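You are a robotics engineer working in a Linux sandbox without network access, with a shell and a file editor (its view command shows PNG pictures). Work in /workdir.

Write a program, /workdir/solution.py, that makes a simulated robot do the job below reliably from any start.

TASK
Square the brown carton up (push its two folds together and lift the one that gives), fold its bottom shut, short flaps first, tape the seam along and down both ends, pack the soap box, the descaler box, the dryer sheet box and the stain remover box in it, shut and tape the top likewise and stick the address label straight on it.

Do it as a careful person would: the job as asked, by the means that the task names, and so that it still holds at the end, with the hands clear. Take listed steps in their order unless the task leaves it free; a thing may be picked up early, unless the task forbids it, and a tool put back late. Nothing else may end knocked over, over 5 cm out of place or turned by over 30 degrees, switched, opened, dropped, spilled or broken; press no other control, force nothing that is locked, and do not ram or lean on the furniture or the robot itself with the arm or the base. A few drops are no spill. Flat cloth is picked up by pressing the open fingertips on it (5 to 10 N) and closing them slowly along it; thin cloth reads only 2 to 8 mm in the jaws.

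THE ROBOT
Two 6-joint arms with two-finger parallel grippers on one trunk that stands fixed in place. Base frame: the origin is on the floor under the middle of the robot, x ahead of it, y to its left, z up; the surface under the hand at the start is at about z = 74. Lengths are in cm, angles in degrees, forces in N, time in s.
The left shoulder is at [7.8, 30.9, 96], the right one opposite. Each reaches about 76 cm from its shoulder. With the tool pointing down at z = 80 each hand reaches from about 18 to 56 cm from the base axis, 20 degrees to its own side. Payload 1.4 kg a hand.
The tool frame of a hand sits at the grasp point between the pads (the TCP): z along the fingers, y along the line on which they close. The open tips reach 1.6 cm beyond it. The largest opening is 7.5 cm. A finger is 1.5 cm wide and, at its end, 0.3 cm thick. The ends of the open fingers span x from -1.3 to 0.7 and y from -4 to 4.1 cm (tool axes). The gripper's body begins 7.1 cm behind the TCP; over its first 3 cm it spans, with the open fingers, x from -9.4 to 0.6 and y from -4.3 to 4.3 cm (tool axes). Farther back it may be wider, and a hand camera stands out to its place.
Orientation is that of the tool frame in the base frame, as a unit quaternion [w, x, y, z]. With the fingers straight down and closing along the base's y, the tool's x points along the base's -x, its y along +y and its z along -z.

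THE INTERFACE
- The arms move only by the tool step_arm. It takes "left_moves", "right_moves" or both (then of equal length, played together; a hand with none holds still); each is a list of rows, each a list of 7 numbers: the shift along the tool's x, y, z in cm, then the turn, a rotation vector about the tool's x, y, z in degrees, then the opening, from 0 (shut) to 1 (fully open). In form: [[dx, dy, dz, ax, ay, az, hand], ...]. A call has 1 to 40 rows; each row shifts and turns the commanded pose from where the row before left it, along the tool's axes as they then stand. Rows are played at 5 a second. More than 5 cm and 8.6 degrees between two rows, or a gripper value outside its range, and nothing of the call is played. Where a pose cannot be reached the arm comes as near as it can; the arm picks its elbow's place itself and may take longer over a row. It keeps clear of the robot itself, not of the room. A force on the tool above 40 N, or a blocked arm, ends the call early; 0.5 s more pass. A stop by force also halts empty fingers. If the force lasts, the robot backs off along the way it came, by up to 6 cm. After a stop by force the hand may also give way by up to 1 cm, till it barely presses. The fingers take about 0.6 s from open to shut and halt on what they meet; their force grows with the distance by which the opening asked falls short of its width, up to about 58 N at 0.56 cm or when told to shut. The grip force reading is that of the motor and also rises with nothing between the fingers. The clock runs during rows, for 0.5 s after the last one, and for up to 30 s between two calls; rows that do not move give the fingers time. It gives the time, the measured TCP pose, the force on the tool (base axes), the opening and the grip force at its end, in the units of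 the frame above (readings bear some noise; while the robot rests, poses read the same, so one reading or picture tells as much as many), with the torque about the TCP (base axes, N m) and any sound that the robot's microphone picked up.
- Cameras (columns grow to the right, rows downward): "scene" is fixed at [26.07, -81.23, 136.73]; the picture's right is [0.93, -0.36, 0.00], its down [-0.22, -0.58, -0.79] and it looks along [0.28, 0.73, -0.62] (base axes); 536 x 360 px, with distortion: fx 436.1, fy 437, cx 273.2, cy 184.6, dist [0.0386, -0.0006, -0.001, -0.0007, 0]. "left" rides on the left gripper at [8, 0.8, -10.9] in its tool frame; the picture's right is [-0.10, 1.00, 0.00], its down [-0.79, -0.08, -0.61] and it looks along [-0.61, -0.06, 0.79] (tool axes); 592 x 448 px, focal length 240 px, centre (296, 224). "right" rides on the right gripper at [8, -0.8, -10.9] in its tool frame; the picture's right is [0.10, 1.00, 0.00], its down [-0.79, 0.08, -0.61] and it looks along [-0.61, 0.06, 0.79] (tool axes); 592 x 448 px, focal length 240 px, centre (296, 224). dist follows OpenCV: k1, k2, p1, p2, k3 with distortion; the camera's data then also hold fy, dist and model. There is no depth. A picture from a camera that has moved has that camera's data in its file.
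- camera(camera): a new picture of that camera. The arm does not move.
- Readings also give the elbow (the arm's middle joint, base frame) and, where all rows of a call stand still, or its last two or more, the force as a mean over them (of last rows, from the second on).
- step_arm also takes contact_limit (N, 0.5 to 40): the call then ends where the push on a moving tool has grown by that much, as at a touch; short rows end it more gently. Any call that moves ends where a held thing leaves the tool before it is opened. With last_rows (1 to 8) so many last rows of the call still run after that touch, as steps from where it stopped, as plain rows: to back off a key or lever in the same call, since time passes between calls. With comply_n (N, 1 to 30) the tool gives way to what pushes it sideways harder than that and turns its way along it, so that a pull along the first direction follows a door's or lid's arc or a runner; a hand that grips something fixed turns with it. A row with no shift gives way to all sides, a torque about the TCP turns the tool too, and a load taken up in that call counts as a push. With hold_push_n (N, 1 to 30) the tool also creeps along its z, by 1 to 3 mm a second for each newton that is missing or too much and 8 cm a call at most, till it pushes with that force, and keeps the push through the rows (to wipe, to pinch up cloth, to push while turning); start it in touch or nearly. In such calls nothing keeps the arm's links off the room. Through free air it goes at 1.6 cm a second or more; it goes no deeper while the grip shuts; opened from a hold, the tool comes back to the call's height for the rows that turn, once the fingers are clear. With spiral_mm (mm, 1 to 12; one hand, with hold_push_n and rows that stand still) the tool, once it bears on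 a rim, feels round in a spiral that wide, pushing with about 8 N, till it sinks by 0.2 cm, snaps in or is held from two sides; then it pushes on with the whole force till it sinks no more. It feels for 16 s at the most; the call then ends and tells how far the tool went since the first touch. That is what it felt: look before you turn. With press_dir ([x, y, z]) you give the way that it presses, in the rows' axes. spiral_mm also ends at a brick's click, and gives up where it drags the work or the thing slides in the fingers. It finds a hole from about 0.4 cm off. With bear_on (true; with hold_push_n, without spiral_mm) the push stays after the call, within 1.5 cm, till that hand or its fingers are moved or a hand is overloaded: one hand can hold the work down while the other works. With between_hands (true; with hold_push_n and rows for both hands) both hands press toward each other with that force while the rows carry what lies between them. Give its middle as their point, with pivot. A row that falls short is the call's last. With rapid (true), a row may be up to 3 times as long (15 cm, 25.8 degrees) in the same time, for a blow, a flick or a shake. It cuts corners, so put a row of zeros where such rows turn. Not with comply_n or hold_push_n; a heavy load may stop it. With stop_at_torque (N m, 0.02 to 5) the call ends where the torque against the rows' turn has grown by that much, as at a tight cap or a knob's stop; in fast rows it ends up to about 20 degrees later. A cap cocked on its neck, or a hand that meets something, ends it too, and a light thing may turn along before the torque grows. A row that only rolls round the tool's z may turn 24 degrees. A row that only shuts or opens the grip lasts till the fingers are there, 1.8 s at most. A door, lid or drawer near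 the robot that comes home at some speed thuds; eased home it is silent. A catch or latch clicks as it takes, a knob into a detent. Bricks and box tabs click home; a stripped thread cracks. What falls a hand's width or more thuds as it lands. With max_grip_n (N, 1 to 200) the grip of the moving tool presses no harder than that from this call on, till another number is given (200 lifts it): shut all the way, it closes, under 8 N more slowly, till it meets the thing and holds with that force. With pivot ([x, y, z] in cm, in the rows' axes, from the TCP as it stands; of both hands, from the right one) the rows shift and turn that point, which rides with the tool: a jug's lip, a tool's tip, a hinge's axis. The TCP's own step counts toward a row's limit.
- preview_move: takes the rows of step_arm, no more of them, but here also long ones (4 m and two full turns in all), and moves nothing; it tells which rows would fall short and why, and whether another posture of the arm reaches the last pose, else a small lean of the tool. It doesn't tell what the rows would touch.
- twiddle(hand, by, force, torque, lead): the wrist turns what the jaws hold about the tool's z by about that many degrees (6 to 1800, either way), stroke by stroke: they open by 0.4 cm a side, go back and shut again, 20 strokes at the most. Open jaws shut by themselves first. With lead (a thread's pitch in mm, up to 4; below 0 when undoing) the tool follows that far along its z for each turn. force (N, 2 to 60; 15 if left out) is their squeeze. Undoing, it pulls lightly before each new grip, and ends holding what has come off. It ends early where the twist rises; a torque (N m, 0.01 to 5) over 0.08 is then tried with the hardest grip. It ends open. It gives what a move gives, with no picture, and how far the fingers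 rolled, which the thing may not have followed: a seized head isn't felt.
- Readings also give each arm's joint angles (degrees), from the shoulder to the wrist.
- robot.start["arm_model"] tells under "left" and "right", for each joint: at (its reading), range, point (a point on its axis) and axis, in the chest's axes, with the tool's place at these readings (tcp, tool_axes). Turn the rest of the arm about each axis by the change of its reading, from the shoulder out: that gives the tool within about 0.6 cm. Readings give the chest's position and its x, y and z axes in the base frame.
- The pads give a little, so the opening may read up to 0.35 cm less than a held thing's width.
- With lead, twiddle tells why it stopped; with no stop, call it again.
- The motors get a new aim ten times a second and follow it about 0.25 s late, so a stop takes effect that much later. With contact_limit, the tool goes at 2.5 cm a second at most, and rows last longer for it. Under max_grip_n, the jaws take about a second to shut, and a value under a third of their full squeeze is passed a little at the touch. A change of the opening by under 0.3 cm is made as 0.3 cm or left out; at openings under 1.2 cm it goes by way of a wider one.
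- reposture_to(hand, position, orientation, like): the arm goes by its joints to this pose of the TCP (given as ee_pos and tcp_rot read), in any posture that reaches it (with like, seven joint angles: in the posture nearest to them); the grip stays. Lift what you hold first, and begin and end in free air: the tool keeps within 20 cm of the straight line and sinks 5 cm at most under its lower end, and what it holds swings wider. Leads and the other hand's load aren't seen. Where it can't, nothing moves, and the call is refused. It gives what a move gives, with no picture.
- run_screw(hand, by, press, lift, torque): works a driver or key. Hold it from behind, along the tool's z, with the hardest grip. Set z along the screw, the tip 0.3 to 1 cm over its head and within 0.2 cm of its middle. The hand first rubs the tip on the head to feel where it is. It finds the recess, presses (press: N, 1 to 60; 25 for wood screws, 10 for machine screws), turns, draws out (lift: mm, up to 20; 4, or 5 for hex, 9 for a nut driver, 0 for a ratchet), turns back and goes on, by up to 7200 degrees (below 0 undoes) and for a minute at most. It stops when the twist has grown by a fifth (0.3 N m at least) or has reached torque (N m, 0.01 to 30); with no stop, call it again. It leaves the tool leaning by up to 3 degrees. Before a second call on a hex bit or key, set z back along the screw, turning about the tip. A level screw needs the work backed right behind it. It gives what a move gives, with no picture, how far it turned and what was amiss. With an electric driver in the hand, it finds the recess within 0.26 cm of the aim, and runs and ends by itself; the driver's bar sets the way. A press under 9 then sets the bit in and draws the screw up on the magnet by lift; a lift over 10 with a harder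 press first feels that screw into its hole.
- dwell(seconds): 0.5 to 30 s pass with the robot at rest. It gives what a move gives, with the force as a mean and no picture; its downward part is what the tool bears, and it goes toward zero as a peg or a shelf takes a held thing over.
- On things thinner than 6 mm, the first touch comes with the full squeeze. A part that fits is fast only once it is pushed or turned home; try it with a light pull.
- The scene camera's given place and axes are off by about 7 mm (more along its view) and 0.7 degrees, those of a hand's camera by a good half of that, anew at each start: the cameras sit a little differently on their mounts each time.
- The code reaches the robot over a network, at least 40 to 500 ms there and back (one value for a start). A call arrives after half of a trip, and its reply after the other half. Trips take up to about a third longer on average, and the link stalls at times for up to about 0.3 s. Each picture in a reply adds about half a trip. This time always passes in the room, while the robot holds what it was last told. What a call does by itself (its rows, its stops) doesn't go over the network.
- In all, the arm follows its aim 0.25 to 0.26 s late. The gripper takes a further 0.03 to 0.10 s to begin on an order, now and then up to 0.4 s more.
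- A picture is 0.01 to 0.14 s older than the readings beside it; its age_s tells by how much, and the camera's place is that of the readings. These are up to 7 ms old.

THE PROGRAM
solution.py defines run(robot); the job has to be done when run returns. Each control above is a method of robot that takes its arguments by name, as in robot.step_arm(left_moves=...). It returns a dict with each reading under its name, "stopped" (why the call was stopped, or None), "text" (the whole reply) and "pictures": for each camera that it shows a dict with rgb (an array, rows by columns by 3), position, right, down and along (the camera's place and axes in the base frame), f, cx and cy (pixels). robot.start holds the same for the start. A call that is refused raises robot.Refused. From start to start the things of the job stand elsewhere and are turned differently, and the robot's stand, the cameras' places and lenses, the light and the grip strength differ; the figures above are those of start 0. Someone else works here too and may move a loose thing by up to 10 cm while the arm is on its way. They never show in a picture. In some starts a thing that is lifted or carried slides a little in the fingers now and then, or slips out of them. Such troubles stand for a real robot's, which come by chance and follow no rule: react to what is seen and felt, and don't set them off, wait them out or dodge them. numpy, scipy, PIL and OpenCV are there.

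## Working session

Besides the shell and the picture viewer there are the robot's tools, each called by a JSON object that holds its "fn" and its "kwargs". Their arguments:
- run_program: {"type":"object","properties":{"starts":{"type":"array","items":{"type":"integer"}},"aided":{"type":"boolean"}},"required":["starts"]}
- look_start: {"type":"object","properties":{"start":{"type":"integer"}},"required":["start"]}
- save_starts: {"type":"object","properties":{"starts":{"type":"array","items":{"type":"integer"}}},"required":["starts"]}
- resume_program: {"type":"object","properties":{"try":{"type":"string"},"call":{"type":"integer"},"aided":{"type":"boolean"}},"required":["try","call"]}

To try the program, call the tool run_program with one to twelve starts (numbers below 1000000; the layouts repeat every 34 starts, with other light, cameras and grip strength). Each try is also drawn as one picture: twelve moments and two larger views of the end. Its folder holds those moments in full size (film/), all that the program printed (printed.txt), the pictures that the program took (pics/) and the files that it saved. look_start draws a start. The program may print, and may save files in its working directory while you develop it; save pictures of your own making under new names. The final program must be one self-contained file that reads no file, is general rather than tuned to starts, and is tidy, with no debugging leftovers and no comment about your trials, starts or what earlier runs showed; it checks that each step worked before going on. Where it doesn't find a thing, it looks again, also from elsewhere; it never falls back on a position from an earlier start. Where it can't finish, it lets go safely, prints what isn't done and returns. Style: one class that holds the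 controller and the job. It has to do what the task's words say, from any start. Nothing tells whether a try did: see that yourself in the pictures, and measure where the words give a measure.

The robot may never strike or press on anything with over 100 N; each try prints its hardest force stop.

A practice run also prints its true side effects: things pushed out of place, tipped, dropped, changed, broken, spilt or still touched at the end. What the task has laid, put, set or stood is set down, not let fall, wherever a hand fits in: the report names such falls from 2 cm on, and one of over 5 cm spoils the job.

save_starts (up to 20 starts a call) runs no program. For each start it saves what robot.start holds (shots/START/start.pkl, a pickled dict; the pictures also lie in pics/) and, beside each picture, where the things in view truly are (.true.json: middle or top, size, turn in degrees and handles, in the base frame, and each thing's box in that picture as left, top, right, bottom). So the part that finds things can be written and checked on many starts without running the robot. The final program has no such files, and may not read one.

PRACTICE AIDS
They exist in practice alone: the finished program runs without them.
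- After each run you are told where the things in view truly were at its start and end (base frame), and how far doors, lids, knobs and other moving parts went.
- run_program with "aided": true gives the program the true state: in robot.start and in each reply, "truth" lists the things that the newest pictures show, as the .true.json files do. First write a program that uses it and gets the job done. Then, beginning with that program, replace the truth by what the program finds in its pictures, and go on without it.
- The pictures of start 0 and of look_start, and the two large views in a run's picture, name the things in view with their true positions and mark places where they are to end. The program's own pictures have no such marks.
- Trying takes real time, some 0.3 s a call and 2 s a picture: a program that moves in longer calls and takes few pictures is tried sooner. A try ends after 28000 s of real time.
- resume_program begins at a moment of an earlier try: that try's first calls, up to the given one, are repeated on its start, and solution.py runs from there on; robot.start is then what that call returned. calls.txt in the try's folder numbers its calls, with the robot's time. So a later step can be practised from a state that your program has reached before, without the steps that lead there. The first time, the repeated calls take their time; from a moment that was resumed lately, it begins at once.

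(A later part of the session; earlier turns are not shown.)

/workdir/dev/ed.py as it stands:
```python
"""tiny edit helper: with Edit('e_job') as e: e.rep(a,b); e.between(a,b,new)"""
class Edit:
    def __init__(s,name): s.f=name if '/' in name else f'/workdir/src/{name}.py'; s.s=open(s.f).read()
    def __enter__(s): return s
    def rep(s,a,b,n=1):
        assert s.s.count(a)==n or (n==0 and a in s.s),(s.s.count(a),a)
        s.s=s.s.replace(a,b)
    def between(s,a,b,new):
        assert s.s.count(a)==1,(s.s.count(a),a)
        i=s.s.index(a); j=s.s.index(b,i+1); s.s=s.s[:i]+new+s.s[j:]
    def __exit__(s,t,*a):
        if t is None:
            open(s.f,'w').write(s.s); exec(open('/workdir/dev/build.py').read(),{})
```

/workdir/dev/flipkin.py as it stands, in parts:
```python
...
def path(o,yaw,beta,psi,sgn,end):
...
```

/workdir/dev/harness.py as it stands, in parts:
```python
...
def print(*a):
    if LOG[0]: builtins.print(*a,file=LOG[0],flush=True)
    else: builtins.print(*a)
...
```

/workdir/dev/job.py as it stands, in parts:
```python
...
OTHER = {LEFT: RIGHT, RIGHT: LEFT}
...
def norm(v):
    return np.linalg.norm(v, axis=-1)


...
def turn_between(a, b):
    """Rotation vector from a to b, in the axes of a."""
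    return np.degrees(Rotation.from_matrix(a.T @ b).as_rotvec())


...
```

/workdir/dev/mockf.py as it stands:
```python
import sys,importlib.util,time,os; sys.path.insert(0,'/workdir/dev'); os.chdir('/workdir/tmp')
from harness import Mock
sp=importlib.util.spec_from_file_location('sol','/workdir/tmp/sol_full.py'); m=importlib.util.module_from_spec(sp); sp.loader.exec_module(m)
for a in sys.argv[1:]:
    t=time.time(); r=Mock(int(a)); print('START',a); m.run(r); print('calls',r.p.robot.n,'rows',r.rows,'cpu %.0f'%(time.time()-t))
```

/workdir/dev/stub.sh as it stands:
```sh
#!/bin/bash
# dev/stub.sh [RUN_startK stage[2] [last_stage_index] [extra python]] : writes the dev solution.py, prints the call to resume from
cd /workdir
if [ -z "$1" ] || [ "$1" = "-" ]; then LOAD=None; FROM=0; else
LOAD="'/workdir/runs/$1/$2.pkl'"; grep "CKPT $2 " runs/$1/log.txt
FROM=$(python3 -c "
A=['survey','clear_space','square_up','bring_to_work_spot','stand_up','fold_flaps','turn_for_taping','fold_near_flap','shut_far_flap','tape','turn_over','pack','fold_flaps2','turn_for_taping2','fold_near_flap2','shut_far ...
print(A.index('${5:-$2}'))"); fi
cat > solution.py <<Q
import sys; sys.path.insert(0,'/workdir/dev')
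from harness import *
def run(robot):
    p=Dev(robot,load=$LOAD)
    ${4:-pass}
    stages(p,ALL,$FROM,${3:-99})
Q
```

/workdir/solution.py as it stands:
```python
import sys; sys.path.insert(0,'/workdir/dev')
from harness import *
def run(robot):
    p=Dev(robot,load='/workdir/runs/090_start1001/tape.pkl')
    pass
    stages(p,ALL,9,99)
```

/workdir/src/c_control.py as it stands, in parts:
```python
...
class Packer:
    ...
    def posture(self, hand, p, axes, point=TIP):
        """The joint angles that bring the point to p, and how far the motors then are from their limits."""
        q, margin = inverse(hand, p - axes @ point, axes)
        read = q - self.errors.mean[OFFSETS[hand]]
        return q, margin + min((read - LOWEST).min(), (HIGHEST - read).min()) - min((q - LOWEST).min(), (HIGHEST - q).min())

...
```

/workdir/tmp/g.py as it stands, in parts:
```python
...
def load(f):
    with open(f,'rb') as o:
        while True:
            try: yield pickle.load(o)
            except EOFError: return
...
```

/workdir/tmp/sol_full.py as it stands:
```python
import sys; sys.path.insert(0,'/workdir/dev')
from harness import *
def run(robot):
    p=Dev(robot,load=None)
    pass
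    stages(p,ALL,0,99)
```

```bash
cd /workdir; cat > tmp/l3.py <<'E'
import sys,pickle,glob; sys.path.insert(0,'/workdir/dev')
from job import *
np.set_printoptions(precision=1,suppress=True,linewidth=200)
for p in sorted(glob.glob('/workdir/runs/08[56]*/log.pkl')+glob.glob('/workdir/runs/09*/log.pkl')):
    f=open(p,'rb'); L=[]
    while True:
        try: L.append(pickle.load(f))
        except EOFError: break
    txt={l.split()[0]:l for l in open(p[:-3]+'txt') if l[0]=='#'}
    for h in OTHER:
        out=[]
        for m,c,e,rr in L:
            t=txt[f'#{m}']
            if t.split()[1][:6]=='travel' and f' {h[0].upper()}[' in t and c[h][2]>0.9:
                w,x,y,z=rr[h+'_tcp_rot']; R=Rotation.from_quat([x,y,z,w]).as_matrix(); out.append(np.r_[R@turn_between(R,c[h][1]),c[h][0]-rr[h+'_ee_pos']])
        out=np.array(out)
        if len(out)>8: print(p.split('/')[3],h[0],' '.join(f'{norm(a.mean(0)[:3]):.1f}/{norm(a.mean(0)[3:]):.1f}' for a in np.array_split(out,max(1,len(out)//5))))
E
python tmp/l3.py; cat tmp/mock_?.txt | grep -i "START\|fail\|calls" | paste - - | awk '{print $2,$3,$4,$5,$6,$7,$8,$9,$10}' | tr '\n' ';'
```

```text
086_start21 l 0.3/0.2 0.3/0.1 0.2/0.0 0.2/0.1 0.1/0.1 0.3/0.1 0.1/0.1 0.3/0.2 0.2/0.2 0.2/0.3
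086_start21 r 0.3/0.1 0.4/0.1 0.5/0.2 0.3/0.1 0.3/0.2 0.3/0.1 0.5/0.2 0.2/0.3 0.5/0.2 0.2/0.3 0.2/0.4 0.5/0.3 0.5/0.3
086_start25 l 0.3/0.2 0.1/0.3 0.4/0.4 0.2/0.4 0.3/0.4 0.2/0.4
086_start25 r 0.2/0.2 0.4/0.2 0.4/0.1 0.2/0.2 0.4/0.3 0.2/0.3 0.2/0.3 0.4/0.3 0.1/0.2
086_start27 l 0.1/0.2 0.4/0.3 0.3/0.3 0.2/0.1 0.1/0.1 0.1/0.1 0.1/0.1
086_start27 r 0.4/0.2 0.4/0.2 0.3/0.2 0.1/0.1 0.2/0.0 0.2/0.1 0.2/0.1 0.3/0.2 0.3/0.2
086_start3 l 0.2/0.2 0.3/0.3 0.1/0.3 0.2/0.2 0.1/0.2 0.3/0.2
086_start3 r 0.3/0.1 0.3/0.1 0.3/0.3 0.2/0.2 0.4/0.2 0.3/0.3 0.1/0.3 0.4/0.4 0.3/0.5
086_start34 l 0.1/0.1 0.1/0.1 0.1/0.1 0.4/0.1 0.5/0.3 0.3/0.4 0.4/0.3 0.4/0.3 0.4/0.3 0.3/0.4 0.3/0.2 0.3/0.3 0.4/0.1 0.5/0.3
086_start34 r 0.2/0.0 0.2/0.1 0.2/0.2 0.5/0.1 0.3/0.2 0.3/0.2 0.3/0.3 0.2/0.2 0.2/0.1 0.3/0.1 0.3/0.3 0.3/0.2 0.3/0.1 0.2/0.2 0.3/0.1 0.2/0.1 0.5/0.1
086_start6 l 0.2/0.0 0.1/0.3 0.1/0.2 0.2/0.3 0.1/0.2
086_start6 r 0.2/0.1 0.4/0.2 0.7/0.1 0.4/0.2 0.6/0.1 0.4/0.1 0.3/0.2 0.4/0.2
090_start1001 l 0.1/0.1 0.3/0.1 0.2/0.2 0.2/0.1
090_start1001 r 0.4/0.2 0.6/0.2 0.3/0.3 0.3/0.2 0.1/0.1 0.6/0.3 0.3/0.2
091_start1001 l 0.5/0.2 0.4/0.3 0.3/0.3
091_start1001 r 0.3/0.2 0.6/0.3 2.2/0.7 4.5/1.5 4.0/2.2
0 calls 475 rows 3786 cpu 62  ;2 calls 458 rows 3722 cpu 35  ;4 calls 446 rows 3535 cpu 32  ;6 calls 443 rows 3630 cpu 33  ;8 calls 435 rows 3540 cpu 34  ;10 calls 464 rows 3661 cpu 37  ;12 calls 457 rows 3694 cpu 36  ;14 calls 447 rows 3604 cpu 37  ;16 calls 436 rows 3540 cpu 32  ;18 calls 436 rows 3565 cpu 35  ;20 calls 476 rows 3779 cpu 49  ;22 calls 465 rows 3724 cpu 38  ;24 calls 449 rows 3622 cpu 37  ;26 calls 467 rows 3706 cpu 37  ;28 t=time.time(); r=Mock(int(a)); print('START',a); m.run(r); print('calls',r.p.robot.n,'rows',r.rows,'cpu %.0f'%(time.time()-t))  ;1 calls 464 rows 3652 cpu 47  ;3 calls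 437 rows 3585 cpu 33  ;5 calls 445 rows 3607 cpu 37  ;7 calls 464 rows 3658 cpu 39  ;9 calls 456 rows 3759 cpu 41  ;11 calls 465 rows 3700 cpu 50  ;13 calls 456 rows 3629 cpu 34  ;15 calls 466 rows 3758 cpu 38  ;17 calls 455 rows 3660 cpu 34  ;19 calls 465 rows 3699 cpu 38  ;21 calls 436 rows 3478 cpu 33  ;23 calls 467 rows 3685 cpu 39  ;25 calls 469 rows 3776 cpu 36  ;27 calls 459 rows 3723 cpu 39  ;29 calls 456 rows 3690 cpu 33  ;31 calls 455 rows 3608 cpu 33  ;33 calls 453 rows 3587 cpu 54  ;
```

```bash
cd /workdir; grep -A40 "START 28" tmp/mock_a.txt | cut -c1-200; grep -h -i "FAILED\|TROUBLE" tmp/mock_?.txt | sort | uniq -c | head
```

```text
START 28
   edge 35 spot [ 45. -21.] gun [ 67.  -45.8   5.7] flat [ 45.4 -19.   74.5] 97
       gun way 1:[ 67.  -52.8 285.7] 0:[ 67.  -49.3 285.7]
#122 release_gun:1580/lay_gun_down:1584/bring_gun:1605/take_gun:1 R[ 61.7 -44.1  81.9] e0.0 F1 g0.30 !!right margin 2 [-7.7 72.2 26.6 65.7 31.8 62.2]
       gun way 0:[ 67.  -49.3 285.7]
#128 take_gun:1623/tape_seam:1697/tape:1678 R[ 62.3 -42.5  79.9] e3.6 F1 g0.30 !!right margin 2 [  -3.    73.5   26.6   68.4   22.8 -109.7]
       TROUBLE the right arm has no clear way to [ 65. -62.  86.]
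#166 travel:617/look_round:701/find:734/find_gun:750/tape:1683 R[ 30. -45. 103.] e0.0 F1 g0.30 !!right arms 36.9 ball 2/30 [ 29.4 -40.3 108.7] vs 3/24 trunk -0.1
Traceback (most recent call last):
  File "/workdir/dev/job.py", line 1678, in tape
    self.tape_seam(min(attempt, 2))
    ~~~~~~~~~~~~~~^^^^^^^^^^^^^^^^^
  File "/workdir/dev/job.py", line 1730, in tape_seam
    self.put_gun_down()
    ~~~~~~~~~~~~~~~~~^^
  File "/workdir/dev/job.py", line 1630, in put_gun_down
    self.travel(RIGHT, *self.over_table(5), point=self.roller, speed=0.7)
    ~~~~~~~~~~~^^^^^^^^^^^^^^^^^^^^^^^^^^^^^^^^^^^^^^^^^^^^^^^^^^^^^^^^^^
  File "/workdir/dev/job.py", line 616, in travel
    raise RuntimeError(f'the {hand} arm has no clear way to {np.round(p)}')
RuntimeError: the right arm has no clear way to [ 65. -62.  86.]

During handling of the above exception, another exception occurred:

Traceback (most recent call last):
  File "/workdir/dev/mockf.py", line 5, in <module>
    t=time.time(); r=Mock(int(a)); print('START',a); m.run(r); print('calls',r.p.robot.n,'rows',r.rows,'cpu %.0f'%(time.time()-t))
                                                     ~~~~~^^^
  File "/workdir/tmp/sol_full.py", line 6, in run
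    stages(p,ALL,0,99)
    ~~~~~~^^^^^^^^^^^^
  File "/workdir/dev/harness.py", line 243, in stages
    try: getattr(p,n)()
         ~~~~~~~~~~~~^^
  File "/workdir/dev/job.py", line 1683, in tape
    self.find_gun()
    ~~~~~~~~~~~~~^^
  File "/workdir/dev/job.py", line 750, in find_gun
    self.set_gun(*self.find('tape gun', views or self.look(RIGHT, 'scene'), 'gun', [gun_shape], 5, 6, range(-30, 330, 10), least=0.5).values)
                  ~~~~~~~~~^^^^^^^^^^^^^^^^^^^^^^^^^^^^^^^^^^^^^^^^^^^^^^^^^^^^^^^^^^^^^^^^^^^^^^^^^^^^^^^^^^^^^^^^^^^^^^^^^^^^^^^^^^
  File "/workdir/dev/job.py", line 734, in find
      1        TROUBLE the right arm has no clear way to [ 65. -62.  86.]
```

```bash
cd /workdir; export OMP_NUM_THREADS=1 OPENBLAS_NUM_THREADS=1; cat > tmp/e1.py <<'E'
import sys; sys.path.insert(0,'/workdir/dev')
from ed import Edit
with Edit('e_job') as e:
    e.rep("""        margin = min(margin, self.posture(RIGHT, p - 6 * axes[:, 2], axes)[1] + 4)
""","""        margin = min(margin, *[self.posture(RIGHT, near, axes)[1] + 4 for near in (p - 6 * axes[:, 2], p + 8 * Z)])
""")
with Edit('c_control') as e:
    e.rep("""                return False
        return True

    def renew_aims(self, readings, still):
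        \"\"\"A stop has set both aims to where the hands stood. Fix them there; a hand that held still then bears on as before.\"\"\"
""","""                return False
            self.renew_aims({hand: self.reading for hand in paths if f'{hand} hand out of reach' in self.reading['text']})
        return True

    def renew_aims(self, readings, still=()):
        \"\"\"A stop or a row that fell short has changed the aims. Fix them where the hands stood; a hand that held still then bears on as before.\"\"\"
""")
with Edit('b_things') as e:
    e.rep("BOX_GRIP, FLOOR = 25, 0.8","BOX_GRIP, FLOOR = 22, 0.8")
E
python tmp/e1.py; (python dev/mockf.py 28 30 32 0 1 6 11 20 > tmp/mock_a.txt 2>&1 &) ; python dev/mockf.py 33 27 5 8 22  > tmp/mock_b.txt 2>&1; cat tmp/mock_[ab].txt | grep "START\|gun\|calls\|TROUB\|FAIL" | grep -v "edge" | cut -c1-170; dev/stub.sh 091_start1001 pack
```

```text
START 33
       gun way 2:[ 51.5 -58.  263.8] 0:[ 41.  -51.  223.8]
       gun way 0:[ 41.  -51.  223.8]
       gun way 0:[ 41.  -51.  223.8]
       gun way 0:[ 51.5 -58.  263.8] 2:[ 58.5 -51.    3.8]
       gun way 2:[ 58.5 -51.    3.8]
calls 453 rows 3587 cpu 71
START 27
       gun way 1:[ 54.9 -56.9 258.2] 0:[ 47.9 -53.4 238.2]
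       gun way 0:[ 47.9 -53.4 238.2]
       gun way 0:[ 47.9 -53.4 238.2]
       gun way 2:[ 51.4 -60.4 298.2] 3:[ 58.4 -60.4  -1.8]
       gun way 3:[ 58.4 -60.4  -1.8]
calls 459 rows 3723 cpu 45
START 5
       gun way 1:[ 58.6 -58.7 270. ] 0:[ 51.6 -51.7 250. ]
       gun way 0:[ 51.6 -51.7 250. ]
       gun way 0:[ 51.6 -51.7 250. ]
       gun way 2:[ 58.6 -55.2  10. ]
calls 445 rows 3607 cpu 44
START 8
       gun way 2:[ 57.1 -51.7 260.9] 0:[ 57.1 -51.7 260.9]
       gun way 0:[ 57.1 -51.7 260.9]
       gun way 0:[ 57.1 -51.7 260.9]
       gun way 2:[ 60.6 -44.7  20.9]
calls 435 rows 3541 cpu 36
START 22
       gun way 3:[ 57.1 -60.4 263.8] 0:[ 50.1 -53.4 243.8]
       gun way 0:[ 50.1 -53.4 243.8]
       gun way 0:[ 50.1 -53.4 243.8]
       gun way 2:[ 53.6 -56.9 303.8] 3:[ 64.1 -56.9   3.8]
       gun way 3:[ 64.1 -56.9   3.8]
calls 465 rows 3724 cpu 56
CKPT pack call 282
```

```bash
cd /workdir; sleep 100; cat tmp/mock_a.txt | grep "START\|calls\|TROUB\|FAIL\|margin" | cut -c1-170; dev/stub.sh -; cat dev/sum.sh
```

```text
#!/bin/bash
# dev/sum.sh RUN : stage starts, troubles and stops of every start of a run
for d in /workdir/runs/$1_start*; do echo "--- ${d##*/}"; python3 - $d <<'Q'
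import sys,re
n=0;o=[]
for l in open(sys.argv[1]+'/log.txt'):
    l=re.sub(r' +',' ',l.strip())
    if l.startswith('#'):
        n=int(l.split()[0][1:])
        m=re.search(r"'stopped': '(.*?)[:(]? *(\(the read|$)",l)
        if m: o.append(f"\n  #{n} {l.split()[1][:40]} STOP {l.split('stopped in')[-1][:70]}\n")
    elif l.startswith('=='): o.append(f'{l[3:]}@{n}')
    elif re.match(r'FAILED|TROUBLE|tape \[|lies',l): o.append(f'\n  #{n} {l[:110]}\n')
print(re.sub(r'\n \n','\n',' '.join(o)))
Q
done
```

```bash
cd /workdir; sleep 45; ps aux | grep mockf | head -3; cat tmp/mock_a.txt | grep "START\|calls\|TROUB\|FAIL\|margin" | cut -c1-170
```

```text
agent    17781  0.0  0.0   4320  2648 ?        S    02:32   0:00 grep mockf
START 28
calls 455 rows 3692 cpu 47
START 30
calls 456 rows 3667 cpu 59
START 32
calls 436 rows 3516 cpu 39
START 0
calls 475 rows 3786 cpu 57
START 1
calls 464 rows 3652 cpu 48
START 6
calls 443 rows 3630 cpu 44
START 11
calls 465 rows 3700 cpu 61
START 20
calls 476 rows 3779 cpu 56
```

{"fn": "run_program", "kwargs": {"starts": [341,342,345,348,350,351,353,364,366,367,368,369], "aided": true}}

```text
start 341: the program ran to its end; ended at 1216 s after 600 calls; force stops 0; side effects: none; picture: runs/092_start341/film.png
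truly, at the start (base frame, cm): brown carton middle [39.8, -24.8, 74.2], turned -104.0 degrees; soap box middle [32.0, 0.8, 75.6], turned -64.0 degrees; brown carton inside top [35.5, -23.7, 81.8], turned -104.0 degrees; descaler box middle [47.8, 8.6, 76.1], turned -116.0 degrees; dryer sheet box middle [42.7, -4.9, 75.8], turned 171.0 degrees; stain remover box middle [60.8, -8.0, 75.8], turned 2.0 degrees; address label middle [59.2, 6.3, 81.5], turned -98.0 degrees; pump housing middle [37.5, 36.0, 77.2], turned -90.0 degrees; pump gasket middle [44.9, 56.0, 81.3], turned -90.0 degrees; brown carton left bottom flap middle [32.3, -19.8, 74.8], turned to 0.0 degrees (shut 90.0, open 0.0); brown carton front bottom flap middle [31.2, -22.6, 74.2], turned to 0.0 degrees (shut 90.0, open 0.0); brown carton back bottom flap middle [27.4, -37.1, 75.1], turned to 0.0 degrees (shut 90.0, open 0.0); brown carton left wall middle [40.5, -21.9, 74.8], turned to 2.0 degrees (shut 90.0, open 0.0); brown carton back wall middle [36.0, -39.3, 75.1], turned to 178.0 degrees (shut 90.0, open 0.0); scrap tray middle [49.4, 37.0, 75.2], turned -90.0 degrees; brown carton left top flap middle [48.8, -24.0, 74.8], turned to 0.0 degrees (shut 90.0, open 0.0)
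truly, at the end (base frame, cm): brown carton middle [47.4, -15.0, 79.2], turned -49.0 degrees; address label middle [39.3, -22.6, 84.5], turned -140.0 degrees; red tape gun middle [44.1, -62.9, 76.9], turned 8.0 degrees; scrap tray middle [49.4, 37.0, 75.2], turned -90.0 degrees; brown carton back wall middle [35.6, -24.9, 79.2], turned to 89.6 degrees (shut 90.0, open 0.0); brown carton back top flap middle [38.5, -22.4, 84.3], turned to 90.2 degrees (shut 90.0, open 0.0); brown carton right wall middle [48.5, -28.0, 79.2], turned to 90.4 degrees (shut 90.0, open 0.0); brown carton left top flap middle [37.0, -14.8, 83.9], turned to 89.9 degrees (shut 90.0, open 0.0)
truly, parts that move: brown carton left bottom flap turns from 90 (shut) to 0 (open) degrees: 0 at the start, 0 to 128.6 on the way, 89.8 at the end; brown carton front bottom flap turns from 90 (shut) to 0 (open) degrees: 0 at the start, -0.2 to 90.3 on the way, 90.1 at the end; brown carton back bottom flap turns from 90 (shut) to 0 (open) degrees: 0 at the start, -1.7 to 90.3 on the way, 90 at the end; brown carton left wall turns from 90 (shut) to 0 (open) degrees: 2 at the start, 2 to 135 on the way, 90.4 at the end; brown carton back wall turns from 90 (shut) to 0 (open) degrees: 178 at the start, 45 to 178 on the way, 89.6 at the end; brown carton left top flap turns from 90 (shut) to 0 (open) degrees: 0 at the start, 0 to 134.8 on the way, 89.9 at the end; brown carton back top flap turns from 90 (shut) to 0 (open) degrees: 0 at the start, -2.5 to 90.3 on the way, 90.2 at the end; brown carton front top flap turns from 90 (shut) to 0 (open) degrees: 0 at the start, -3.5 to 90.3 on the way, 90.2 at the end

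start 342: the program ran to its end; ended at 1142 s after 609 calls; force stops 0; side effects: none; picture: runs/092_start342/film.png
truly, at the start (base frame, cm): brown carton middle [50.1, -4.0, 74.2], turned -110.0 degrees; soap box middle [37.3, 10.6, 75.6], turned 88.0 degrees; brown carton inside top [45.9, -2.5, 81.8], turned -110.0 degrees; descaler box middle [66.3, 7.8, 76.1], turned -6.0 degrees; dryer sheet box middle [46.7, 20.6, 75.8], turned 69.0 degrees; stain remover box middle [68.1, -3.6, 75.8], turned -58.0 degrees; address label middle [62.4, 26.4, 81.5], turned -93.0 degrees; pump housing middle [42.5, 51.0, 77.2], turned -90.0 degrees; brown carton back bottom flap middle [36.7, -15.2, 75.1], turned to 0.0 degrees (shut 90.0, open 0.0); brown carton back wall middle [45.0, -18.2, 75.1], turned to 178.0 degrees (shut 90.0, open 0.0); pump gasket middle [49.9, 71.0, 81.3], turned -90.0 degrees; brown carton front bottom flap middle [41.7, -1.0, 74.2], turned to 0.0 degrees (shut 90.0, open 0.0); brown carton left bottom flap middle [43.1, 1.7, 74.8], turned to 0.0 degrees (shut 90.0, open 0.0); scrap tray middle [54.4, 52.0, 75.2], turned -90.0 degrees; brown carton left wall middle [51.1, -1.2, 74.8], turned to 2.0 degrees (shut 90.0, open 0.0); brown carton back top flap middle [53.4, -21.1, 75.1], turned to 0.0 degrees (shut 90.0, open 0.0)
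truly, at the end (base frame, cm): brown carton middle [49.7, -15.5, 79.2], turned -49.0 degrees; address label middle [42.1, -22.4, 84.5], turned -138.0 degrees; pump housing middle [42.5, 51.0, 77.2], turned -90.0 degrees; brown carton back wall middle [38.1, -25.6, 79.2], turned to 89.8 degrees (shut 90.0, open 0.0); brown carton back top flap middle [41.0, -23.1, 84.3], turned to 90.2 degrees (shut 90.0, open 0.0); scrap tray middle [54.4, 52.0, 75.2], turned -90.0 degrees; brown carton right wall middle [51.0, -28.6, 79.2], turned to 90.2 degrees (shut 90.0, open 0.0); red tape gun middle [56.0, -44.8, 76.9], turned 3.0 degrees
truly, parts that move: brown carton back bottom flap turns from 90 (shut) to 0 (open) degrees: 0 at the start, -2.1 to 90.3 on the way, 90 at the end; brown carton back wall turns from 90 (shut) to 0 (open) degrees: 178 at the start, 45 to 178 on the way, 89.8 at the end; brown carton front bottom flap turns from 90 (shut) to 0 (open) degrees: 0 at the start, -0.4 to 90.3 on the way, 90 at the end; brown carton left bottom flap turns from 90 (shut) to 0 (open) degrees: 0 at the start, 0 to 126 on the way, 89.9 at the end; brown carton left wall turns from 90 (shut) to 0 (open) degrees: 2 at the start, 2 to 132.6 on the way, 90.2 at the end; brown carton back top flap turns from 90 (shut) to 0 (open) degrees: 0 at the start, -3.8 to 90.3 on the way, 90.2 at the end; brown carton left top flap turns from 90 (shut) to 0 (open) degrees: 0 at the start, -0.1 to 133.1 on the way, 89.9 at the end; brown carton front top flap turns from 90 (shut) to 0 (open) degrees: 0 at the start, -2.3 to 90.3 on the way, 90.2 at the end

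start 345: the program ran to its end; ended at 1281 s after 590 calls; force stops 0; side effects: none; picture: runs/092_start345/film.png
truly, at the start (base frame, cm): brown carton middle [42.9, -19.4, 74.2], turned -85.0 degrees; soap box middle [51.4, 2.0, 75.6], turned 73.0 degrees; brown carton inside top [38.5, -19.7, 81.8], turned -85.0 degrees; descaler box middle [40.3, 8.5, 76.1], turned -115.0 degrees; dryer sheet box middle [37.3, 21.9, 75.8], turned 62.0 degrees; stain remover box middle [61.7, 0.7, 75.8], turned 58.0 degrees; address label middle [57.1, 18.5, 81.5], turned -90.0 degrees; brown carton left bottom flap middle [34.2, -17.0, 74.8], turned to 0.0 degrees (shut 90.0, open 0.0); brown carton front bottom flap middle [34.1, -20.1, 74.2], turned to 0.0 degrees (shut 90.0, open 0.0); brown carton left wall middle [42.7, -16.4, 74.8], turned to 2.0 degrees (shut 90.0, open 0.0); brown carton back bottom flap middle [35.2, -35.0, 75.1], turned to 0.0 degrees (shut 90.0, open 0.0); brown carton back wall middle [44.1, -34.3, 75.1], turned to 178.0 degrees (shut 90.0, open 0.0); brown carton right bottom flap middle [35.9, -38.0, 74.4], turned to -0.0 degrees (shut 90.0, open 0.0); brown carton left top flap middle [51.1, -15.7, 74.8], turned to 0.0 degrees (shut 90.0, open 0.0); brown carton right wall middle [44.3, -37.3, 74.4], turned to 2.0 degrees (shut 90.0, open 0.0); brown carton front top flap middle [51.8, -18.7, 74.2], turned to 0.0 degrees (shut 90.0, open 0.0)
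truly, at the end (base frame, cm): brown carton middle [48.6, -15.3, 79.2], turned -54.0 degrees; address label middle [40.1, -21.1, 84.5], turned -145.0 degrees; pump housing middle [42.5, 41.0, 77.2], turned -90.0 degrees; pump gasket middle [49.9, 61.0, 81.3], turned -90.0 degrees; scrap tray middle [54.4, 42.0, 75.2], turned -90.0 degrees; brown carton back wall middle [36.2, -24.4, 79.2], turned to 90.5 degrees (shut 90.0, open 0.0); brown carton back top flap middle [39.3, -22.1, 84.3], turned to 90.2 degrees (shut 90.0, open 0.0); brown carton right top flap middle [46.4, -25.4, 83.9], turned to 89.9 degrees (shut 90.0, open 0.0); red tape gun middle [54.2, -57.1, 76.9], turned 16.0 degrees; brown carton right wall middle [48.7, -28.5, 79.2], turned to 89.5 degrees (shut 90.0, open 0.0)
truly, parts that move: brown carton left bottom flap turns from 90 (shut) to 0 (open) degrees: 0 at the start, 0 to 126.8 on the way, 89.7 at the end; brown carton front bottom flap turns from 90 (shut) to 0 (open) degrees: 0 at the start, -0.7 to 90.3 on the way, 90.1 at the end; brown carton left wall turns from 90 (shut) to 0 (open) degrees: 2 at the start, 2 to 135 on the way, 89.5 at the end; brown carton back bottom flap turns from 90 (shut) to 0 (open) degrees: 0 at the start, -2.5 to 90.3 on the way, 90 at the end; brown carton back wall turns from 90 (shut) to 0 (open) degrees: 178 at the start, 45 to 178 on the way, 90.5 at the end; brown carton right bottom flap turns from 90 (shut) to 0 (open) degrees: -0 at the start, -0 to 115.4 on the way, 89.8 at the end; brown carton left top flap turns from 90 (shut) to 0 (open) degrees: 0 at the start, 0 to 130 on the way, 89.9 at the end; brown carton right wall turns from 90 (shut) to 0 (open) degrees: 2 at the start, 2 to 135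 on the way, 89.5 at the end

start 348: the program ran to its end; ended at 73 s after 41 calls; force stops 0; side effects: none; picture: runs/092_start348/film.png
truly, at the start (base frame, cm): brown carton middle [42.9, -8.9, 74.2], turned -62.0 degrees; soap box middle [52.6, 30.6, 75.6], turned 129.0 degrees; brown carton inside top [39.0, -11.0, 81.8], turned -62.0 degrees; descaler box middle [39.1, 27.6, 76.1], turned -132.0 degrees; dryer sheet box middle [44.2, 13.9, 75.8], turned -144.0 degrees; stain remover box middle [62.4, -6.6, 75.8], turned 93.0 degrees; address label middle [66.0, 19.9, 81.5], turned -112.0 degrees; brown carton left bottom flap middle [34.0, -10.3, 74.8], turned to 0.0 degrees (shut 90.0, open 0.0); brown carton front bottom flap middle [35.1, -13.1, 74.2], turned to 0.0 degrees (shut 90.0, open 0.0); brown carton left wall middle [41.5, -6.3, 74.8], turned to 2.0 degrees (shut 90.0, open 0.0); brown carton left top flap middle [49.0, -2.3, 74.8], turned to 0.0 degrees (shut 90.0, open 0.0); pump housing middle [42.5, 51.0, 77.2], turned -90.0 degrees; brown carton front top flap middle [50.8, -4.8, 74.2], turned to 0.0 degrees (shut 90.0, open 0.0); brown carton back bottom flap middle [42.1, -26.4, 75.1], turned to 0.0 degrees (shut 90.0, open 0.0); brown carton back wall middle [50.0, -22.2, 75.1], turned to 178.0 degrees (shut 90.0, open 0.0); brown carton back top flap middle [57.8, -18.0, 75.1], turned to 0.0 degrees (shut 90.0, open 0.0)
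truly, at the end (base frame, cm): brown carton middle [45.1, -6.8, 76.3], turned -40.0 degrees; soap box middle [52.6, 30.6, 75.6], turned 129.0 degrees; brown carton inside top [41.4, -11.3, 83.0], turned -40.0 degrees; descaler box middle [39.1, 27.6, 76.1], turned -132.0 degrees; dryer sheet box middle [44.2, 13.9, 75.8], turned -144.0 degrees; stain remover box middle [62.5, -6.6, 75.8], turned 93.0 degrees; address label middle [66.0, 19.9, 81.5], turned -112.0 degrees; brown carton back bottom flap middle [51.0, -23.3, 75.6], turned to -1.0 degrees (shut 90.0, open 0.0); brown carton front bottom flap middle [39.5, -13.6, 74.8], turned to 1.4 degrees (shut 90.0, open 0.0); brown carton left bottom flap middle [37.4, -11.4, 75.4], turned to -0.9 degrees (shut 90.0, open 0.0); brown carton left wall middle [42.7, -5.0, 76.9], turned to 2.0 degrees (shut 90.0, open 0.0); brown carton right bottom flap middle [53.6, -24.8, 75.1], turned to 1.1 degrees (shut 90.0, open 0.0); brown carton left top flap middle [48.1, 1.4, 78.4], turned to 0.1 degrees (shut 90.0, open 0.0); brown carton back wall middle [56.6, -16.5, 77.2], turned to 178.0 degrees (shut 90.0, open 0.0); brown carton front top flap middle [50.7, -0.1, 77.9], turned to 0.1 degrees (shut 90.0, open 0.0); red tape gun middle [55.8, -47.6, 76.9], turned 22.0 degrees
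truly, parts that move: brown carton left bottom flap turns from 90 (shut) to 0 (open) degrees: 0 at the start, -0.9 to 0 on the way, -0.9 at the end; brown carton front bottom flap turns from 90 (shut) to 0 (open) degrees: 0 at the start, 0 to 1.4 on the way, 1.4 at the end; brown carton left wall turns from 90 (shut) to 0 (open) degrees: 2 at the start, 2 to 2.1 on the way, 2 at the end; brown carton left top flap turns from 90 (shut) to 0 (open) degrees: 0 at the start, 0 to 0.1 on the way, 0.1 at the end; brown carton front top flap turns from 90 (shut) to 0 (open) degrees: 0 at the start, -0.1 to 0.1 on the way, 0.1 at the end; brown carton back bottom flap turns from 90 (shut) to 0 (open) degrees: 0 at the start, -1 to 0 on the way, -1 at the end; brown carton back wall turns from 90 (shut) to 0 (open) degrees: 178 at the start, 178 to 178 on the way, 178 at the end; brown carton back top flap turns from 90 (shut) to 0 (open) degrees: 0 at the start, -1.3 to 0 on the way, -1.2 at the end
FAILED square_up the carton is not standing as it should

start 350: the program ran to its end; ended at 432 s after 267 calls; force stops 0; side effects: none; picture: runs/092_start350/film.png
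truly, at the start (base frame, cm): brown carton middle [40.7, -22.4, 74.2], turned -101.0 degrees; soap box middle [34.7, 1.4, 75.6], turned 140.0 degrees; brown carton inside top [36.3, -21.6, 81.8], turned -101.0 degrees; descaler box middle [33.5, 14.9, 76.1], turned -163.0 degrees; dryer sheet box middle [46.4, 1.5, 75.8], turned 32.0 degrees; stain remover box middle [61.4, -7.2, 75.8], turned 109.0 degrees; address label middle [59.2, 6.3, 81.5], turned -86.0 degrees; pump housing middle [37.5, 36.0, 77.2], turned -90.0 degrees; brown carton front bottom flap middle [31.9, -20.7, 74.2], turned to 0.0 degrees (shut 90.0, open 0.0); brown carton left bottom flap middle [32.9, -17.9, 74.8], turned to 0.0 degrees (shut 90.0, open 0.0); brown carton back bottom flap middle [29.2, -35.5, 75.1], turned to 0.0 degrees (shut 90.0, open 0.0); brown carton left wall middle [41.2, -19.4, 74.8], turned to 2.0 degrees (shut 90.0, open 0.0); pump gasket middle [44.9, 56.0, 81.3], turned -90.0 degrees; brown carton back wall middle [37.9, -37.1, 75.1], turned to 178.0 degrees (shut 90.0, open 0.0); scrap tray middle [49.4, 37.0, 75.2], turned -90.0 degrees; brown carton left top flap middle [49.6, -21.0, 74.8], turned to 0.0 degrees (shut 90.0, open 0.0)
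truly, at the end (base frame, cm): brown carton middle [35.9, -25.9, 86.6], turned -53.0 degrees; soap box middle [47.1, 15.7, 75.6], turned 179.0 degrees; descaler box middle [33.5, 14.9, 76.1], turned -163.0 degrees; dryer sheet box middle [47.0, 7.0, 75.8], turned 0.0 degrees; stain remover box middle [54.8, 24.5, 75.8], turned 178.0 degrees; address label middle [59.2, 6.3, 81.5], turned -86.0 degrees; brown carton front bottom flap middle [38.3, -24.1, 94.0], turned to 52.5 degrees (shut 90.0, open 0.0); brown carton left bottom flap middle [37.9, -15.8, 91.5], turned to 87.2 degrees (shut 90.0, open 0.0); brown carton right bottom flap middle [46.1, -26.8, 91.5], turned to 87.2 degrees (shut 90.0, open 0.0); brown carton back bottom flap middle [45.7, -18.5, 94.1], turned to 52.0 degrees (shut 90.0, open 0.0); brown carton left wall middle [35.6, -12.8, 86.6], turned to 90.1 degrees (shut 90.0, open 0.0); brown carton right wall middle [48.4, -29.8, 86.6], turned to 90.1 degrees (shut 90.0, open 0.0); brown carton back wall middle [48.1, -16.7, 86.6], turned to 89.9 degrees (shut 90.0, open 0.0); brown carton front top flap middle [35.9, -25.9, 77.8], turned to 1.4 degrees (shut 90.0, open 0.0); brown carton left top flap middle [35.6, -12.8, 78.2], turned to 1.1 degrees (shut 90.0, open 0.0); red tape gun middle [47.5, -36.9, 76.9], turned -139.0 degrees
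truly, parts that move: brown carton front bottom flap turns from 90 (shut) to 0 (open) degrees: 0 at the start, -0.5 to 90.3 on the way, 52.5 at the end; brown carton left bottom flap turns from 90 (shut) to 0 (open) degrees: 0 at the start, -0.1 to 121.8 on the way, 87.2 at the end; brown carton back bottom flap turns from 90 (shut) to 0 (open) degrees: 0 at the start, -2.8 to 89.3 on the way, 52 at the end; brown carton left wall turns from 90 (shut) to 0 (open) degrees: 2 at the start, 2 to 135 on the way, 90.1 at the end; brown carton back wall turns from 90 (shut) to 0 (open) degrees: 178 at the start, 45 to 178 on the way, 89.9 at the end; brown carton left top flap turns from 90 (shut) to 0 (open) degrees: 0 at the start, 0 to 1.4 on the way, 1.1 at the end; brown carton back top flap turns from 90 (shut) to 0 (open) degrees: 0 at the start, -2.1 to 1.8 on the way, -1 at the end; brown carton front top flap turns from 90 (shut) to 0 (open) degrees: 0 at the start, -0.4 to 3.4 on the way, 1.4 at the end
FAILED tape the tape does not cover the seam and both ends

start 351: the program ran to its end; ended at 1694 s after 737 calls; force stops 0; side effects: none; picture: runs/092_start351/film.png
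truly, at the start (base frame, cm): brown carton middle [43.3, -18.4, 74.2], turned -85.0 degrees; soap box middle [41.1, 2.0, 75.6], turned 99.0 degrees; brown carton inside top [38.9, -18.9, 81.8], turned -85.0 degrees; descaler box middle [47.1, 18.9, 76.1], turned 130.0 degrees; dryer sheet box middle [49.2, 6.8, 75.8], turned -94.0 degrees; stain remover box middle [61.0, -5.4, 75.8], turned 92.0 degrees; address label middle [67.4, 11.2, 81.5], turned -120.0 degrees; pump housing middle [42.5, 41.0, 77.2], turned -90.0 degrees; brown carton left bottom flap middle [34.6, -16.2, 74.8], turned to 0.0 degrees (shut 90.0, open 0.0); brown carton front bottom flap middle [34.5, -19.3, 74.2], turned to 0.0 degrees (shut 90.0, open 0.0); brown carton left wall middle [43.0, -15.4, 74.8], turned to 2.0 degrees (shut 90.0, open 0.0); brown carton back bottom flap middle [35.9, -34.2, 75.1], turned to 0.0 degrees (shut 90.0, open 0.0); brown carton back wall middle [44.7, -33.4, 75.1], turned to 178.0 degrees (shut 90.0, open 0.0); brown carton right bottom flap middle [36.5, -37.2, 74.4], turned to -0.0 degrees (shut 90.0, open 0.0); brown carton left top flap middle [51.5, -14.6, 74.8], turned to 0.0 degrees (shut 90.0, open 0.0); brown carton right wall middle [45.0, -36.4, 74.4], turned to 2.0 degrees (shut 90.0, open 0.0)
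truly, at the end (base frame, cm): brown carton middle [48.9, -15.7, 79.2], turned -49.0 degrees; address label middle [40.3, -22.7, 84.5], turned -139.0 degrees; pump housing middle [42.5, 41.0, 77.2], turned -90.0 degrees; pump gasket middle [49.9, 61.0, 81.3], turned -90.0 degrees; scrap tray middle [54.4, 42.0, 75.2], turned -90.0 degrees; brown carton back wall middle [37.3, -25.8, 79.2], turned to 89.5 degrees (shut 90.0, open 0.0); brown carton back top flap middle [40.2, -23.3, 84.3], turned to 90.2 degrees (shut 90.0, open 0.0); brown carton right top flap middle [47.7, -25.9, 83.9], turned to 89.9 degrees (shut 90.0, open 0.0); brown carton right wall middle [50.2, -28.8, 79.2], turned to 90.5 degrees (shut 90.0, open 0.0)
truly, parts that move: brown carton left bottom flap turns from 90 (shut) to 0 (open) degrees: 0 at the start, -0.1 to 127.3 on the way, 89.8 at the end; brown carton front bottom flap turns from 90 (shut) to 0 (open) degrees: 0 at the start, -1.4 to 90.3 on the way, 90 at the end; brown carton left wall turns from 90 (shut) to 0 (open) degrees: 2 at the start, 2 to 135 on the way, 90.5 at the end; brown carton back bottom flap turns from 90 (shut) to 0 (open) degrees: 0 at the start, -3.1 to 90.3 on the way, 90 at the end; brown carton back wall turns from 90 (shut) to 0 (open) degrees: 178 at the start, 45 to 178 on the way, 89.5 at the end; brown carton right bottom flap turns from 90 (shut) to 0 (open) degrees: -0 at the start, -0 to 117.2 on the way, 89.8 at the end; brown carton left top flap turns from 90 (shut) to 0 (open) degrees: 0 at the start, 0 to 127.8 on the way, 89.9 at the end; brown carton right wall turns from 90 (shut) to 0 (open) degrees: 2 at the start, 2 to 135 on the way, 90.5 at the end

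start 353: the program ran to its end; ended at 1953 s after 1281 calls; force stops 0; side effects: none; picture: runs/092_start353/film.png
truly, at the start (base frame, cm): brown carton middle [47.4, -6.5, 74.2], turned -90.0 degrees; soap box middle [39.9, 11.5, 75.6], turned -2.0 degrees; brown carton inside top [42.9, -6.5, 81.8], turned -90.0 degrees; descaler box middle [54.6, 8.6, 76.1], turned -160.0 degrees; dryer sheet box middle [53.4, 19.6, 75.8], turned -100.0 degrees; stain remover box middle [67.2, -9.9, 75.8], turned 179.0 degrees; address label middle [61.9, 20.5, 81.5], turned -90.0 degrees; brown carton front bottom flap middle [38.5, -6.5, 74.2], turned to 0.0 degrees (shut 90.0, open 0.0); brown carton left bottom flap middle [38.9, -3.5, 74.8], turned to 0.0 degrees (shut 90.0, open 0.0); brown carton back bottom flap middle [38.5, -21.5, 75.1], turned to 0.0 degrees (shut 90.0, open 0.0); brown carton right bottom flap middle [38.9, -24.5, 74.4], turned to -0.0 degrees (shut 90.0, open 0.0); brown carton left wall middle [47.4, -3.5, 74.8], turned to 2.0 degrees (shut 90.0, open 0.0); brown carton back wall middle [47.4, -21.5, 75.1], turned to 178.0 degrees (shut 90.0, open 0.0); brown carton right wall middle [47.4, -24.5, 74.4], turned to 2.0 degrees (shut 90.0, open 0.0); brown carton left top flap middle [55.9, -3.5, 74.8], turned to 0.0 degrees (shut 90.0, open 0.0); label feeder middle [64.5, 20.5, 77.7], turned -90.0 degrees
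truly, at the end (base frame, cm): brown carton middle [48.1, -16.0, 79.2], turned -52.0 degrees; soap box middle [42.2, -15.3, 76.3], turned 124.0 degrees; dryer sheet box middle [47.8, -22.1, 76.5], turned -50.0 degrees; address label middle [61.9, 20.5, 81.5], turned -90.0 degrees; brown carton back top flap middle [38.3, -23.4, 86.6], turned to 53.0 degrees (shut 90.0, open 0.0); brown carton front top flap middle [45.8, -17.9, 86.6], turned to 52.8 degrees (shut 90.0, open 0.0); brown carton left top flap middle [37.7, -15.3, 84.0], turned to 88.1 degrees (shut 90.0, open 0.0); brown carton back wall middle [35.9, -25.3, 79.2], turned to 88.9 degrees (shut 90.0, open 0.0); brown carton left wall middle [35.4, -12.3, 79.2], turned to 91.1 degrees (shut 90.0, open 0.0); brown carton right top flap middle [46.3, -26.0, 84.0], turned to 88.1 degrees (shut 90.0, open 0.0); brown carton right wall middle [48.6, -29.0, 79.2], turned to 91.1 degrees (shut 90.0, open 0.0); brown carton back bottom flap middle [38.9, -22.9, 74.2], turned to 90.0 degrees (shut 90.0, open 0.0); brown carton front bottom flap middle [45.1, -18.4, 74.2], turned to 90.0 degrees (shut 90.0, open 0.0); red tape gun middle [46.9, -48.1, 76.9], turned -130.0 degrees; label feeder middle [64.5, 20.5, 77.7], turned -90.0 degrees; carton leaflet middle [83.8, -14.0, 87.3], turned -90.0 degrees
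truly, parts that move: brown carton front bottom flap turns from 90 (shut) to 0 (open) degrees: 0 at the start, -1.9 to 90.3 on the way, 90 at the end; brown carton left bottom flap turns from 90 (shut) to 0 (open) degrees: 0 at the start, 0 to 130 on the way, 89.7 at the end; brown carton back bottom flap turns from 90 (shut) to 0 (open) degrees: 0 at the start, -5.4 to 90.3 on the way, 90 at the end; brown carton right bottom flap turns from 90 (shut) to 0 (open) degrees: -0 at the start, -0.6 to 118.4 on the way, 89.7 at the end; brown carton left wall turns from 90 (shut) to 0 (open) degrees: 2 at the start, 2 to 135 on the way, 91.1 at the end; brown carton back wall turns from 90 (shut) to 0 (open) degrees: 178 at the start, 45 to 178 on the way, 88.9 at the end; brown carton right wall turns from 90 (shut) to 0 (open) degrees: 2 at the start, 2 to 135 on the way, 91.1 at the end; brown carton left top flap turns from 90 (shut) to 0 (open) degrees: 0 at the start, -2 to 125 on the way, 88.1 at the end
FAILED tape the tape does not cover the seam and both ends

start 364: the program ran to its end; ended at 1313 s after 628 calls; force stops 0; side effects: none; picture: runs/092_start364/film.png
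truly, at the start (base frame, cm): brown carton middle [39.8, -2.9, 74.2], turned -80.0 degrees; soap box middle [32.9, 14.8, 75.6], turned 18.0 degrees; brown carton inside top [35.4, -3.7, 81.8], turned -80.0 degrees; descaler box middle [34.2, 28.0, 76.1], turned 114.0 degrees; dryer sheet box middle [45.5, 27.6, 75.8], turned -8.0 degrees; stain remover box middle [57.6, 4.1, 75.8], turned -57.0 degrees; address label middle [55.6, 17.8, 81.5], turned -85.0 degrees; brown carton back bottom flap middle [33.6, -19.2, 75.1], turned to 0.0 degrees (shut 90.0, open 0.0); brown carton front bottom flap middle [31.0, -4.4, 74.2], turned to 0.0 degrees (shut 90.0, open 0.0); brown carton left bottom flap middle [30.9, -1.4, 74.8], turned to 0.0 degrees (shut 90.0, open 0.0); brown carton back wall middle [42.3, -17.7, 75.1], turned to 178.0 degrees (shut 90.0, open 0.0); brown carton right bottom flap middle [34.5, -22.1, 74.4], turned to -0.0 degrees (shut 90.0, open 0.0); brown carton left wall middle [39.3, 0.0, 74.8], turned to 2.0 degrees (shut 90.0, open 0.0); brown carton right wall middle [42.8, -20.7, 74.4], turned to 2.0 degrees (shut 90.0, open 0.0); brown carton back top flap middle [51.1, -16.2, 75.1], turned to 0.0 degrees (shut 90.0, open 0.0); brown carton front top flap middle [48.6, -1.4, 74.2], turned to 0.0 degrees (shut 90.0, open 0.0)
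truly, at the end (base frame, cm): brown carton middle [47.5, -13.5, 79.2], turned -50.0 degrees; address label middle [39.1, -21.1, 84.5], turned -141.0 degrees; pump housing middle [37.5, 56.0, 77.2], turned -90.0 degrees; scrap tray middle [49.4, 57.0, 75.2], turned -90.0 degrees; pump gasket middle [44.9, 76.0, 81.3], turned -90.0 degrees; brown carton back wall middle [35.7, -23.3, 79.2], turned to 89.6 degrees (shut 90.0, open 0.0); red tape gun middle [48.5, -39.8, 76.9], turned -4.0 degrees; brown carton back top flap middle [38.6, -20.9, 84.3], turned to 90.2 degrees (shut 90.0, open 0.0); brown carton right top flap middle [46.1, -23.6, 83.9], turned to 89.9 degrees (shut 90.0, open 0.0); brown carton right wall middle [48.5, -26.6, 79.2], turned to 90.4 degrees (shut 90.0, open 0.0)
truly, parts that move: brown carton back bottom flap turns from 90 (shut) to 0 (open) degrees: 0 at the start, -2.5 to 90.3 on the way, 90 at the end; brown carton front bottom flap turns from 90 (shut) to 0 (open) degrees: 0 at the start, -0.5 to 90.3 on the way, 90 at the end; brown carton left bottom flap turns from 90 (shut) to 0 (open) degrees: 0 at the start, -0.1 to 128.5 on the way, 89.7 at the end; brown carton back wall turns from 90 (shut) to 0 (open) degrees: 178 at the start, 45 to 178 on the way, 89.6 at the end; brown carton right bottom flap turns from 90 (shut) to 0 (open) degrees: -0 at the start, -0 to 118.7 on the way, 89.8 at the end; brown carton left wall turns from 90 (shut) to 0 (open) degrees: 2 at the start, 2 to 135 on the way, 90.4 at the end; brown carton right wall turns from 90 (shut) to 0 (open) degrees: 2 at the start, 2 to 135 on the way, 90.4 at the end; brown carton back top flap turns from 90 (shut) to 0 (open) degrees: 0 at the start, -2.8 to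 90.3 on the way, 90.2 at the end

start 366: the program ran to its end; ended at 1193 s after 596 calls; force stops 0; side effects: none; picture: runs/092_start366/film.png
truly, at the start (base frame, cm): brown carton middle [42.4, -16.5, 74.2], turned -90.0 degrees; soap box middle [33.6, 18.5, 75.6], turned -46.0 degrees; brown carton inside top [37.9, -16.5, 81.8], turned -90.0 degrees; descaler box middle [53.9, -0.8, 76.1], turned 165.0 degrees; dryer sheet box middle [47.0, 14.9, 75.8], turned 172.0 degrees; stain remover box middle [63.4, -12.4, 75.8], turned -158.0 degrees; address label middle [56.9, 10.5, 81.5], turned -90.0 degrees; brown carton left bottom flap middle [33.9, -13.5, 74.8], turned to 0.0 degrees (shut 90.0, open 0.0); brown carton front bottom flap middle [33.5, -16.5, 74.2], turned to 0.0 degrees (shut 90.0, open 0.0); pump housing middle [37.5, 41.0, 77.2], turned -90.0 degrees; brown carton left wall middle [42.4, -13.5, 74.8], turned to 2.0 degrees (shut 90.0, open 0.0); brown carton back bottom flap middle [33.5, -31.5, 75.1], turned to 0.0 degrees (shut 90.0, open 0.0); pump gasket middle [44.9, 61.0, 81.3], turned -90.0 degrees; brown carton right bottom flap middle [33.9, -34.5, 74.4], turned to -0.0 degrees (shut 90.0, open 0.0); brown carton back wall middle [42.4, -31.5, 75.1], turned to 178.0 degrees (shut 90.0, open 0.0); brown carton left top flap middle [50.9, -13.5, 74.8], turned to 0.0 degrees (shut 90.0, open 0.0)
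truly, at the end (base frame, cm): brown carton middle [47.5, -15.3, 79.2], turned -50.0 degrees; address label middle [39.3, -22.1, 84.5], turned -140.0 degrees; pump housing middle [37.5, 41.0, 77.2], turned -90.0 degrees; pump gasket middle [44.9, 61.0, 81.3], turned -90.0 degrees; scrap tray middle [49.4, 42.0, 75.2], turned -90.0 degrees; red tape gun middle [47.5, -56.4, 76.9], turned 9.0 degrees; brown carton back wall middle [35.6, -24.9, 79.2], turned to 88.7 degrees (shut 90.0, open 0.0); brown carton back top flap middle [38.5, -22.5, 84.3], turned to 90.2 degrees (shut 90.0, open 0.0); brown carton right top flap middle [46.1, -25.3, 83.9], turned to 89.9 degrees (shut 90.0, open 0.0); brown carton right wall middle [48.5, -28.2, 79.2], turned to 91.3 degrees (shut 90.0, open 0.0)
truly, parts that move: brown carton left bottom flap turns from 90 (shut) to 0 (open) degrees: 0 at the start, 0 to 134.3 on the way, 89.7 at the end; brown carton front bottom flap turns from 90 (shut) to 0 (open) degrees: 0 at the start, -1.6 to 90.3 on the way, 90 at the end; brown carton left wall turns from 90 (shut) to 0 (open) degrees: 2 at the start, 2 to 135 on the way, 91.3 at the end; brown carton back bottom flap turns from 90 (shut) to 0 (open) degrees: 0 at the start, -2.4 to 90.3 on the way, 90 at the end; brown carton right bottom flap turns from 90 (shut) to 0 (open) degrees: -0 at the start, -0 to 118 on the way, 89.8 at the end; brown carton back wall turns from 90 (shut) to 0 (open) degrees: 178 at the start, 45 to 178 on the way, 88.7 at the end; brown carton left top flap turns from 90 (shut) to 0 (open) degrees: 0 at the start, 0 to 123.7 on the way, 89.9 at the end; brown carton right wall turns from 90 (shut) to 0 (open) degrees: 2 at the start, 2 to 135 on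 the way, 91.3 at the end

start 367: the program ran to its end; ended at 1245 s after 607 calls; force stops 0; side effects: none; picture: runs/092_start367/film.png
truly, at the start (base frame, cm): brown carton middle [44.7, -23.2, 74.2], turned -58.0 degrees; soap box middle [43.2, -2.4, 75.6], turned -86.0 degrees; brown carton inside top [40.9, -25.6, 81.8], turned -58.0 degrees; descaler box middle [49.3, 14.6, 76.1], turned 13.0 degrees; dryer sheet box middle [38.3, 11.1, 75.8], turned 36.0 degrees; stain remover box middle [64.5, -18.6, 75.8], turned -12.0 degrees; address label middle [58.9, 7.6, 81.5], turned -93.0 degrees; brown carton left bottom flap middle [35.9, -25.2, 74.8], turned to 0.0 degrees (shut 90.0, open 0.0); brown carton front bottom flap middle [37.2, -28.0, 74.2], turned to 0.0 degrees (shut 90.0, open 0.0); brown carton left wall middle [43.1, -20.7, 74.8], turned to 2.0 degrees (shut 90.0, open 0.0); pump housing middle [42.5, 36.0, 77.2], turned -90.0 degrees; brown carton left top flap middle [50.3, -16.1, 74.8], turned to 0.0 degrees (shut 90.0, open 0.0); brown carton back bottom flap middle [45.2, -40.6, 75.1], turned to 0.0 degrees (shut 90.0, open 0.0); pump gasket middle [49.9, 56.0, 81.3], turned -90.0 degrees; brown carton front top flap middle [52.2, -18.5, 74.2], turned to 0.0 degrees (shut 90.0, open 0.0); brown carton back wall middle [52.7, -35.9, 75.1], turned to 178.0 degrees (shut 90.0, open 0.0)
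truly, at the end (base frame, cm): brown carton middle [50.0, -16.4, 79.2], turned -52.0 degrees; address label middle [42.2, -22.9, 84.5], turned -143.0 degrees; pump housing middle [42.5, 36.0, 77.2], turned -90.0 degrees; scrap tray middle [54.4, 37.0, 75.2], turned -90.0 degrees; brown carton back wall middle [37.8, -25.7, 79.2], turned to 89.7 degrees (shut 90.0, open 0.0); brown carton back top flap middle [40.8, -23.4, 84.3], turned to 90.2 degrees (shut 90.0, open 0.0); red tape gun middle [53.5, -60.2, 76.9], turned -5.0 degrees; brown carton right wall middle [50.5, -29.5, 79.2], turned to 90.3 degrees (shut 90.0, open 0.0)
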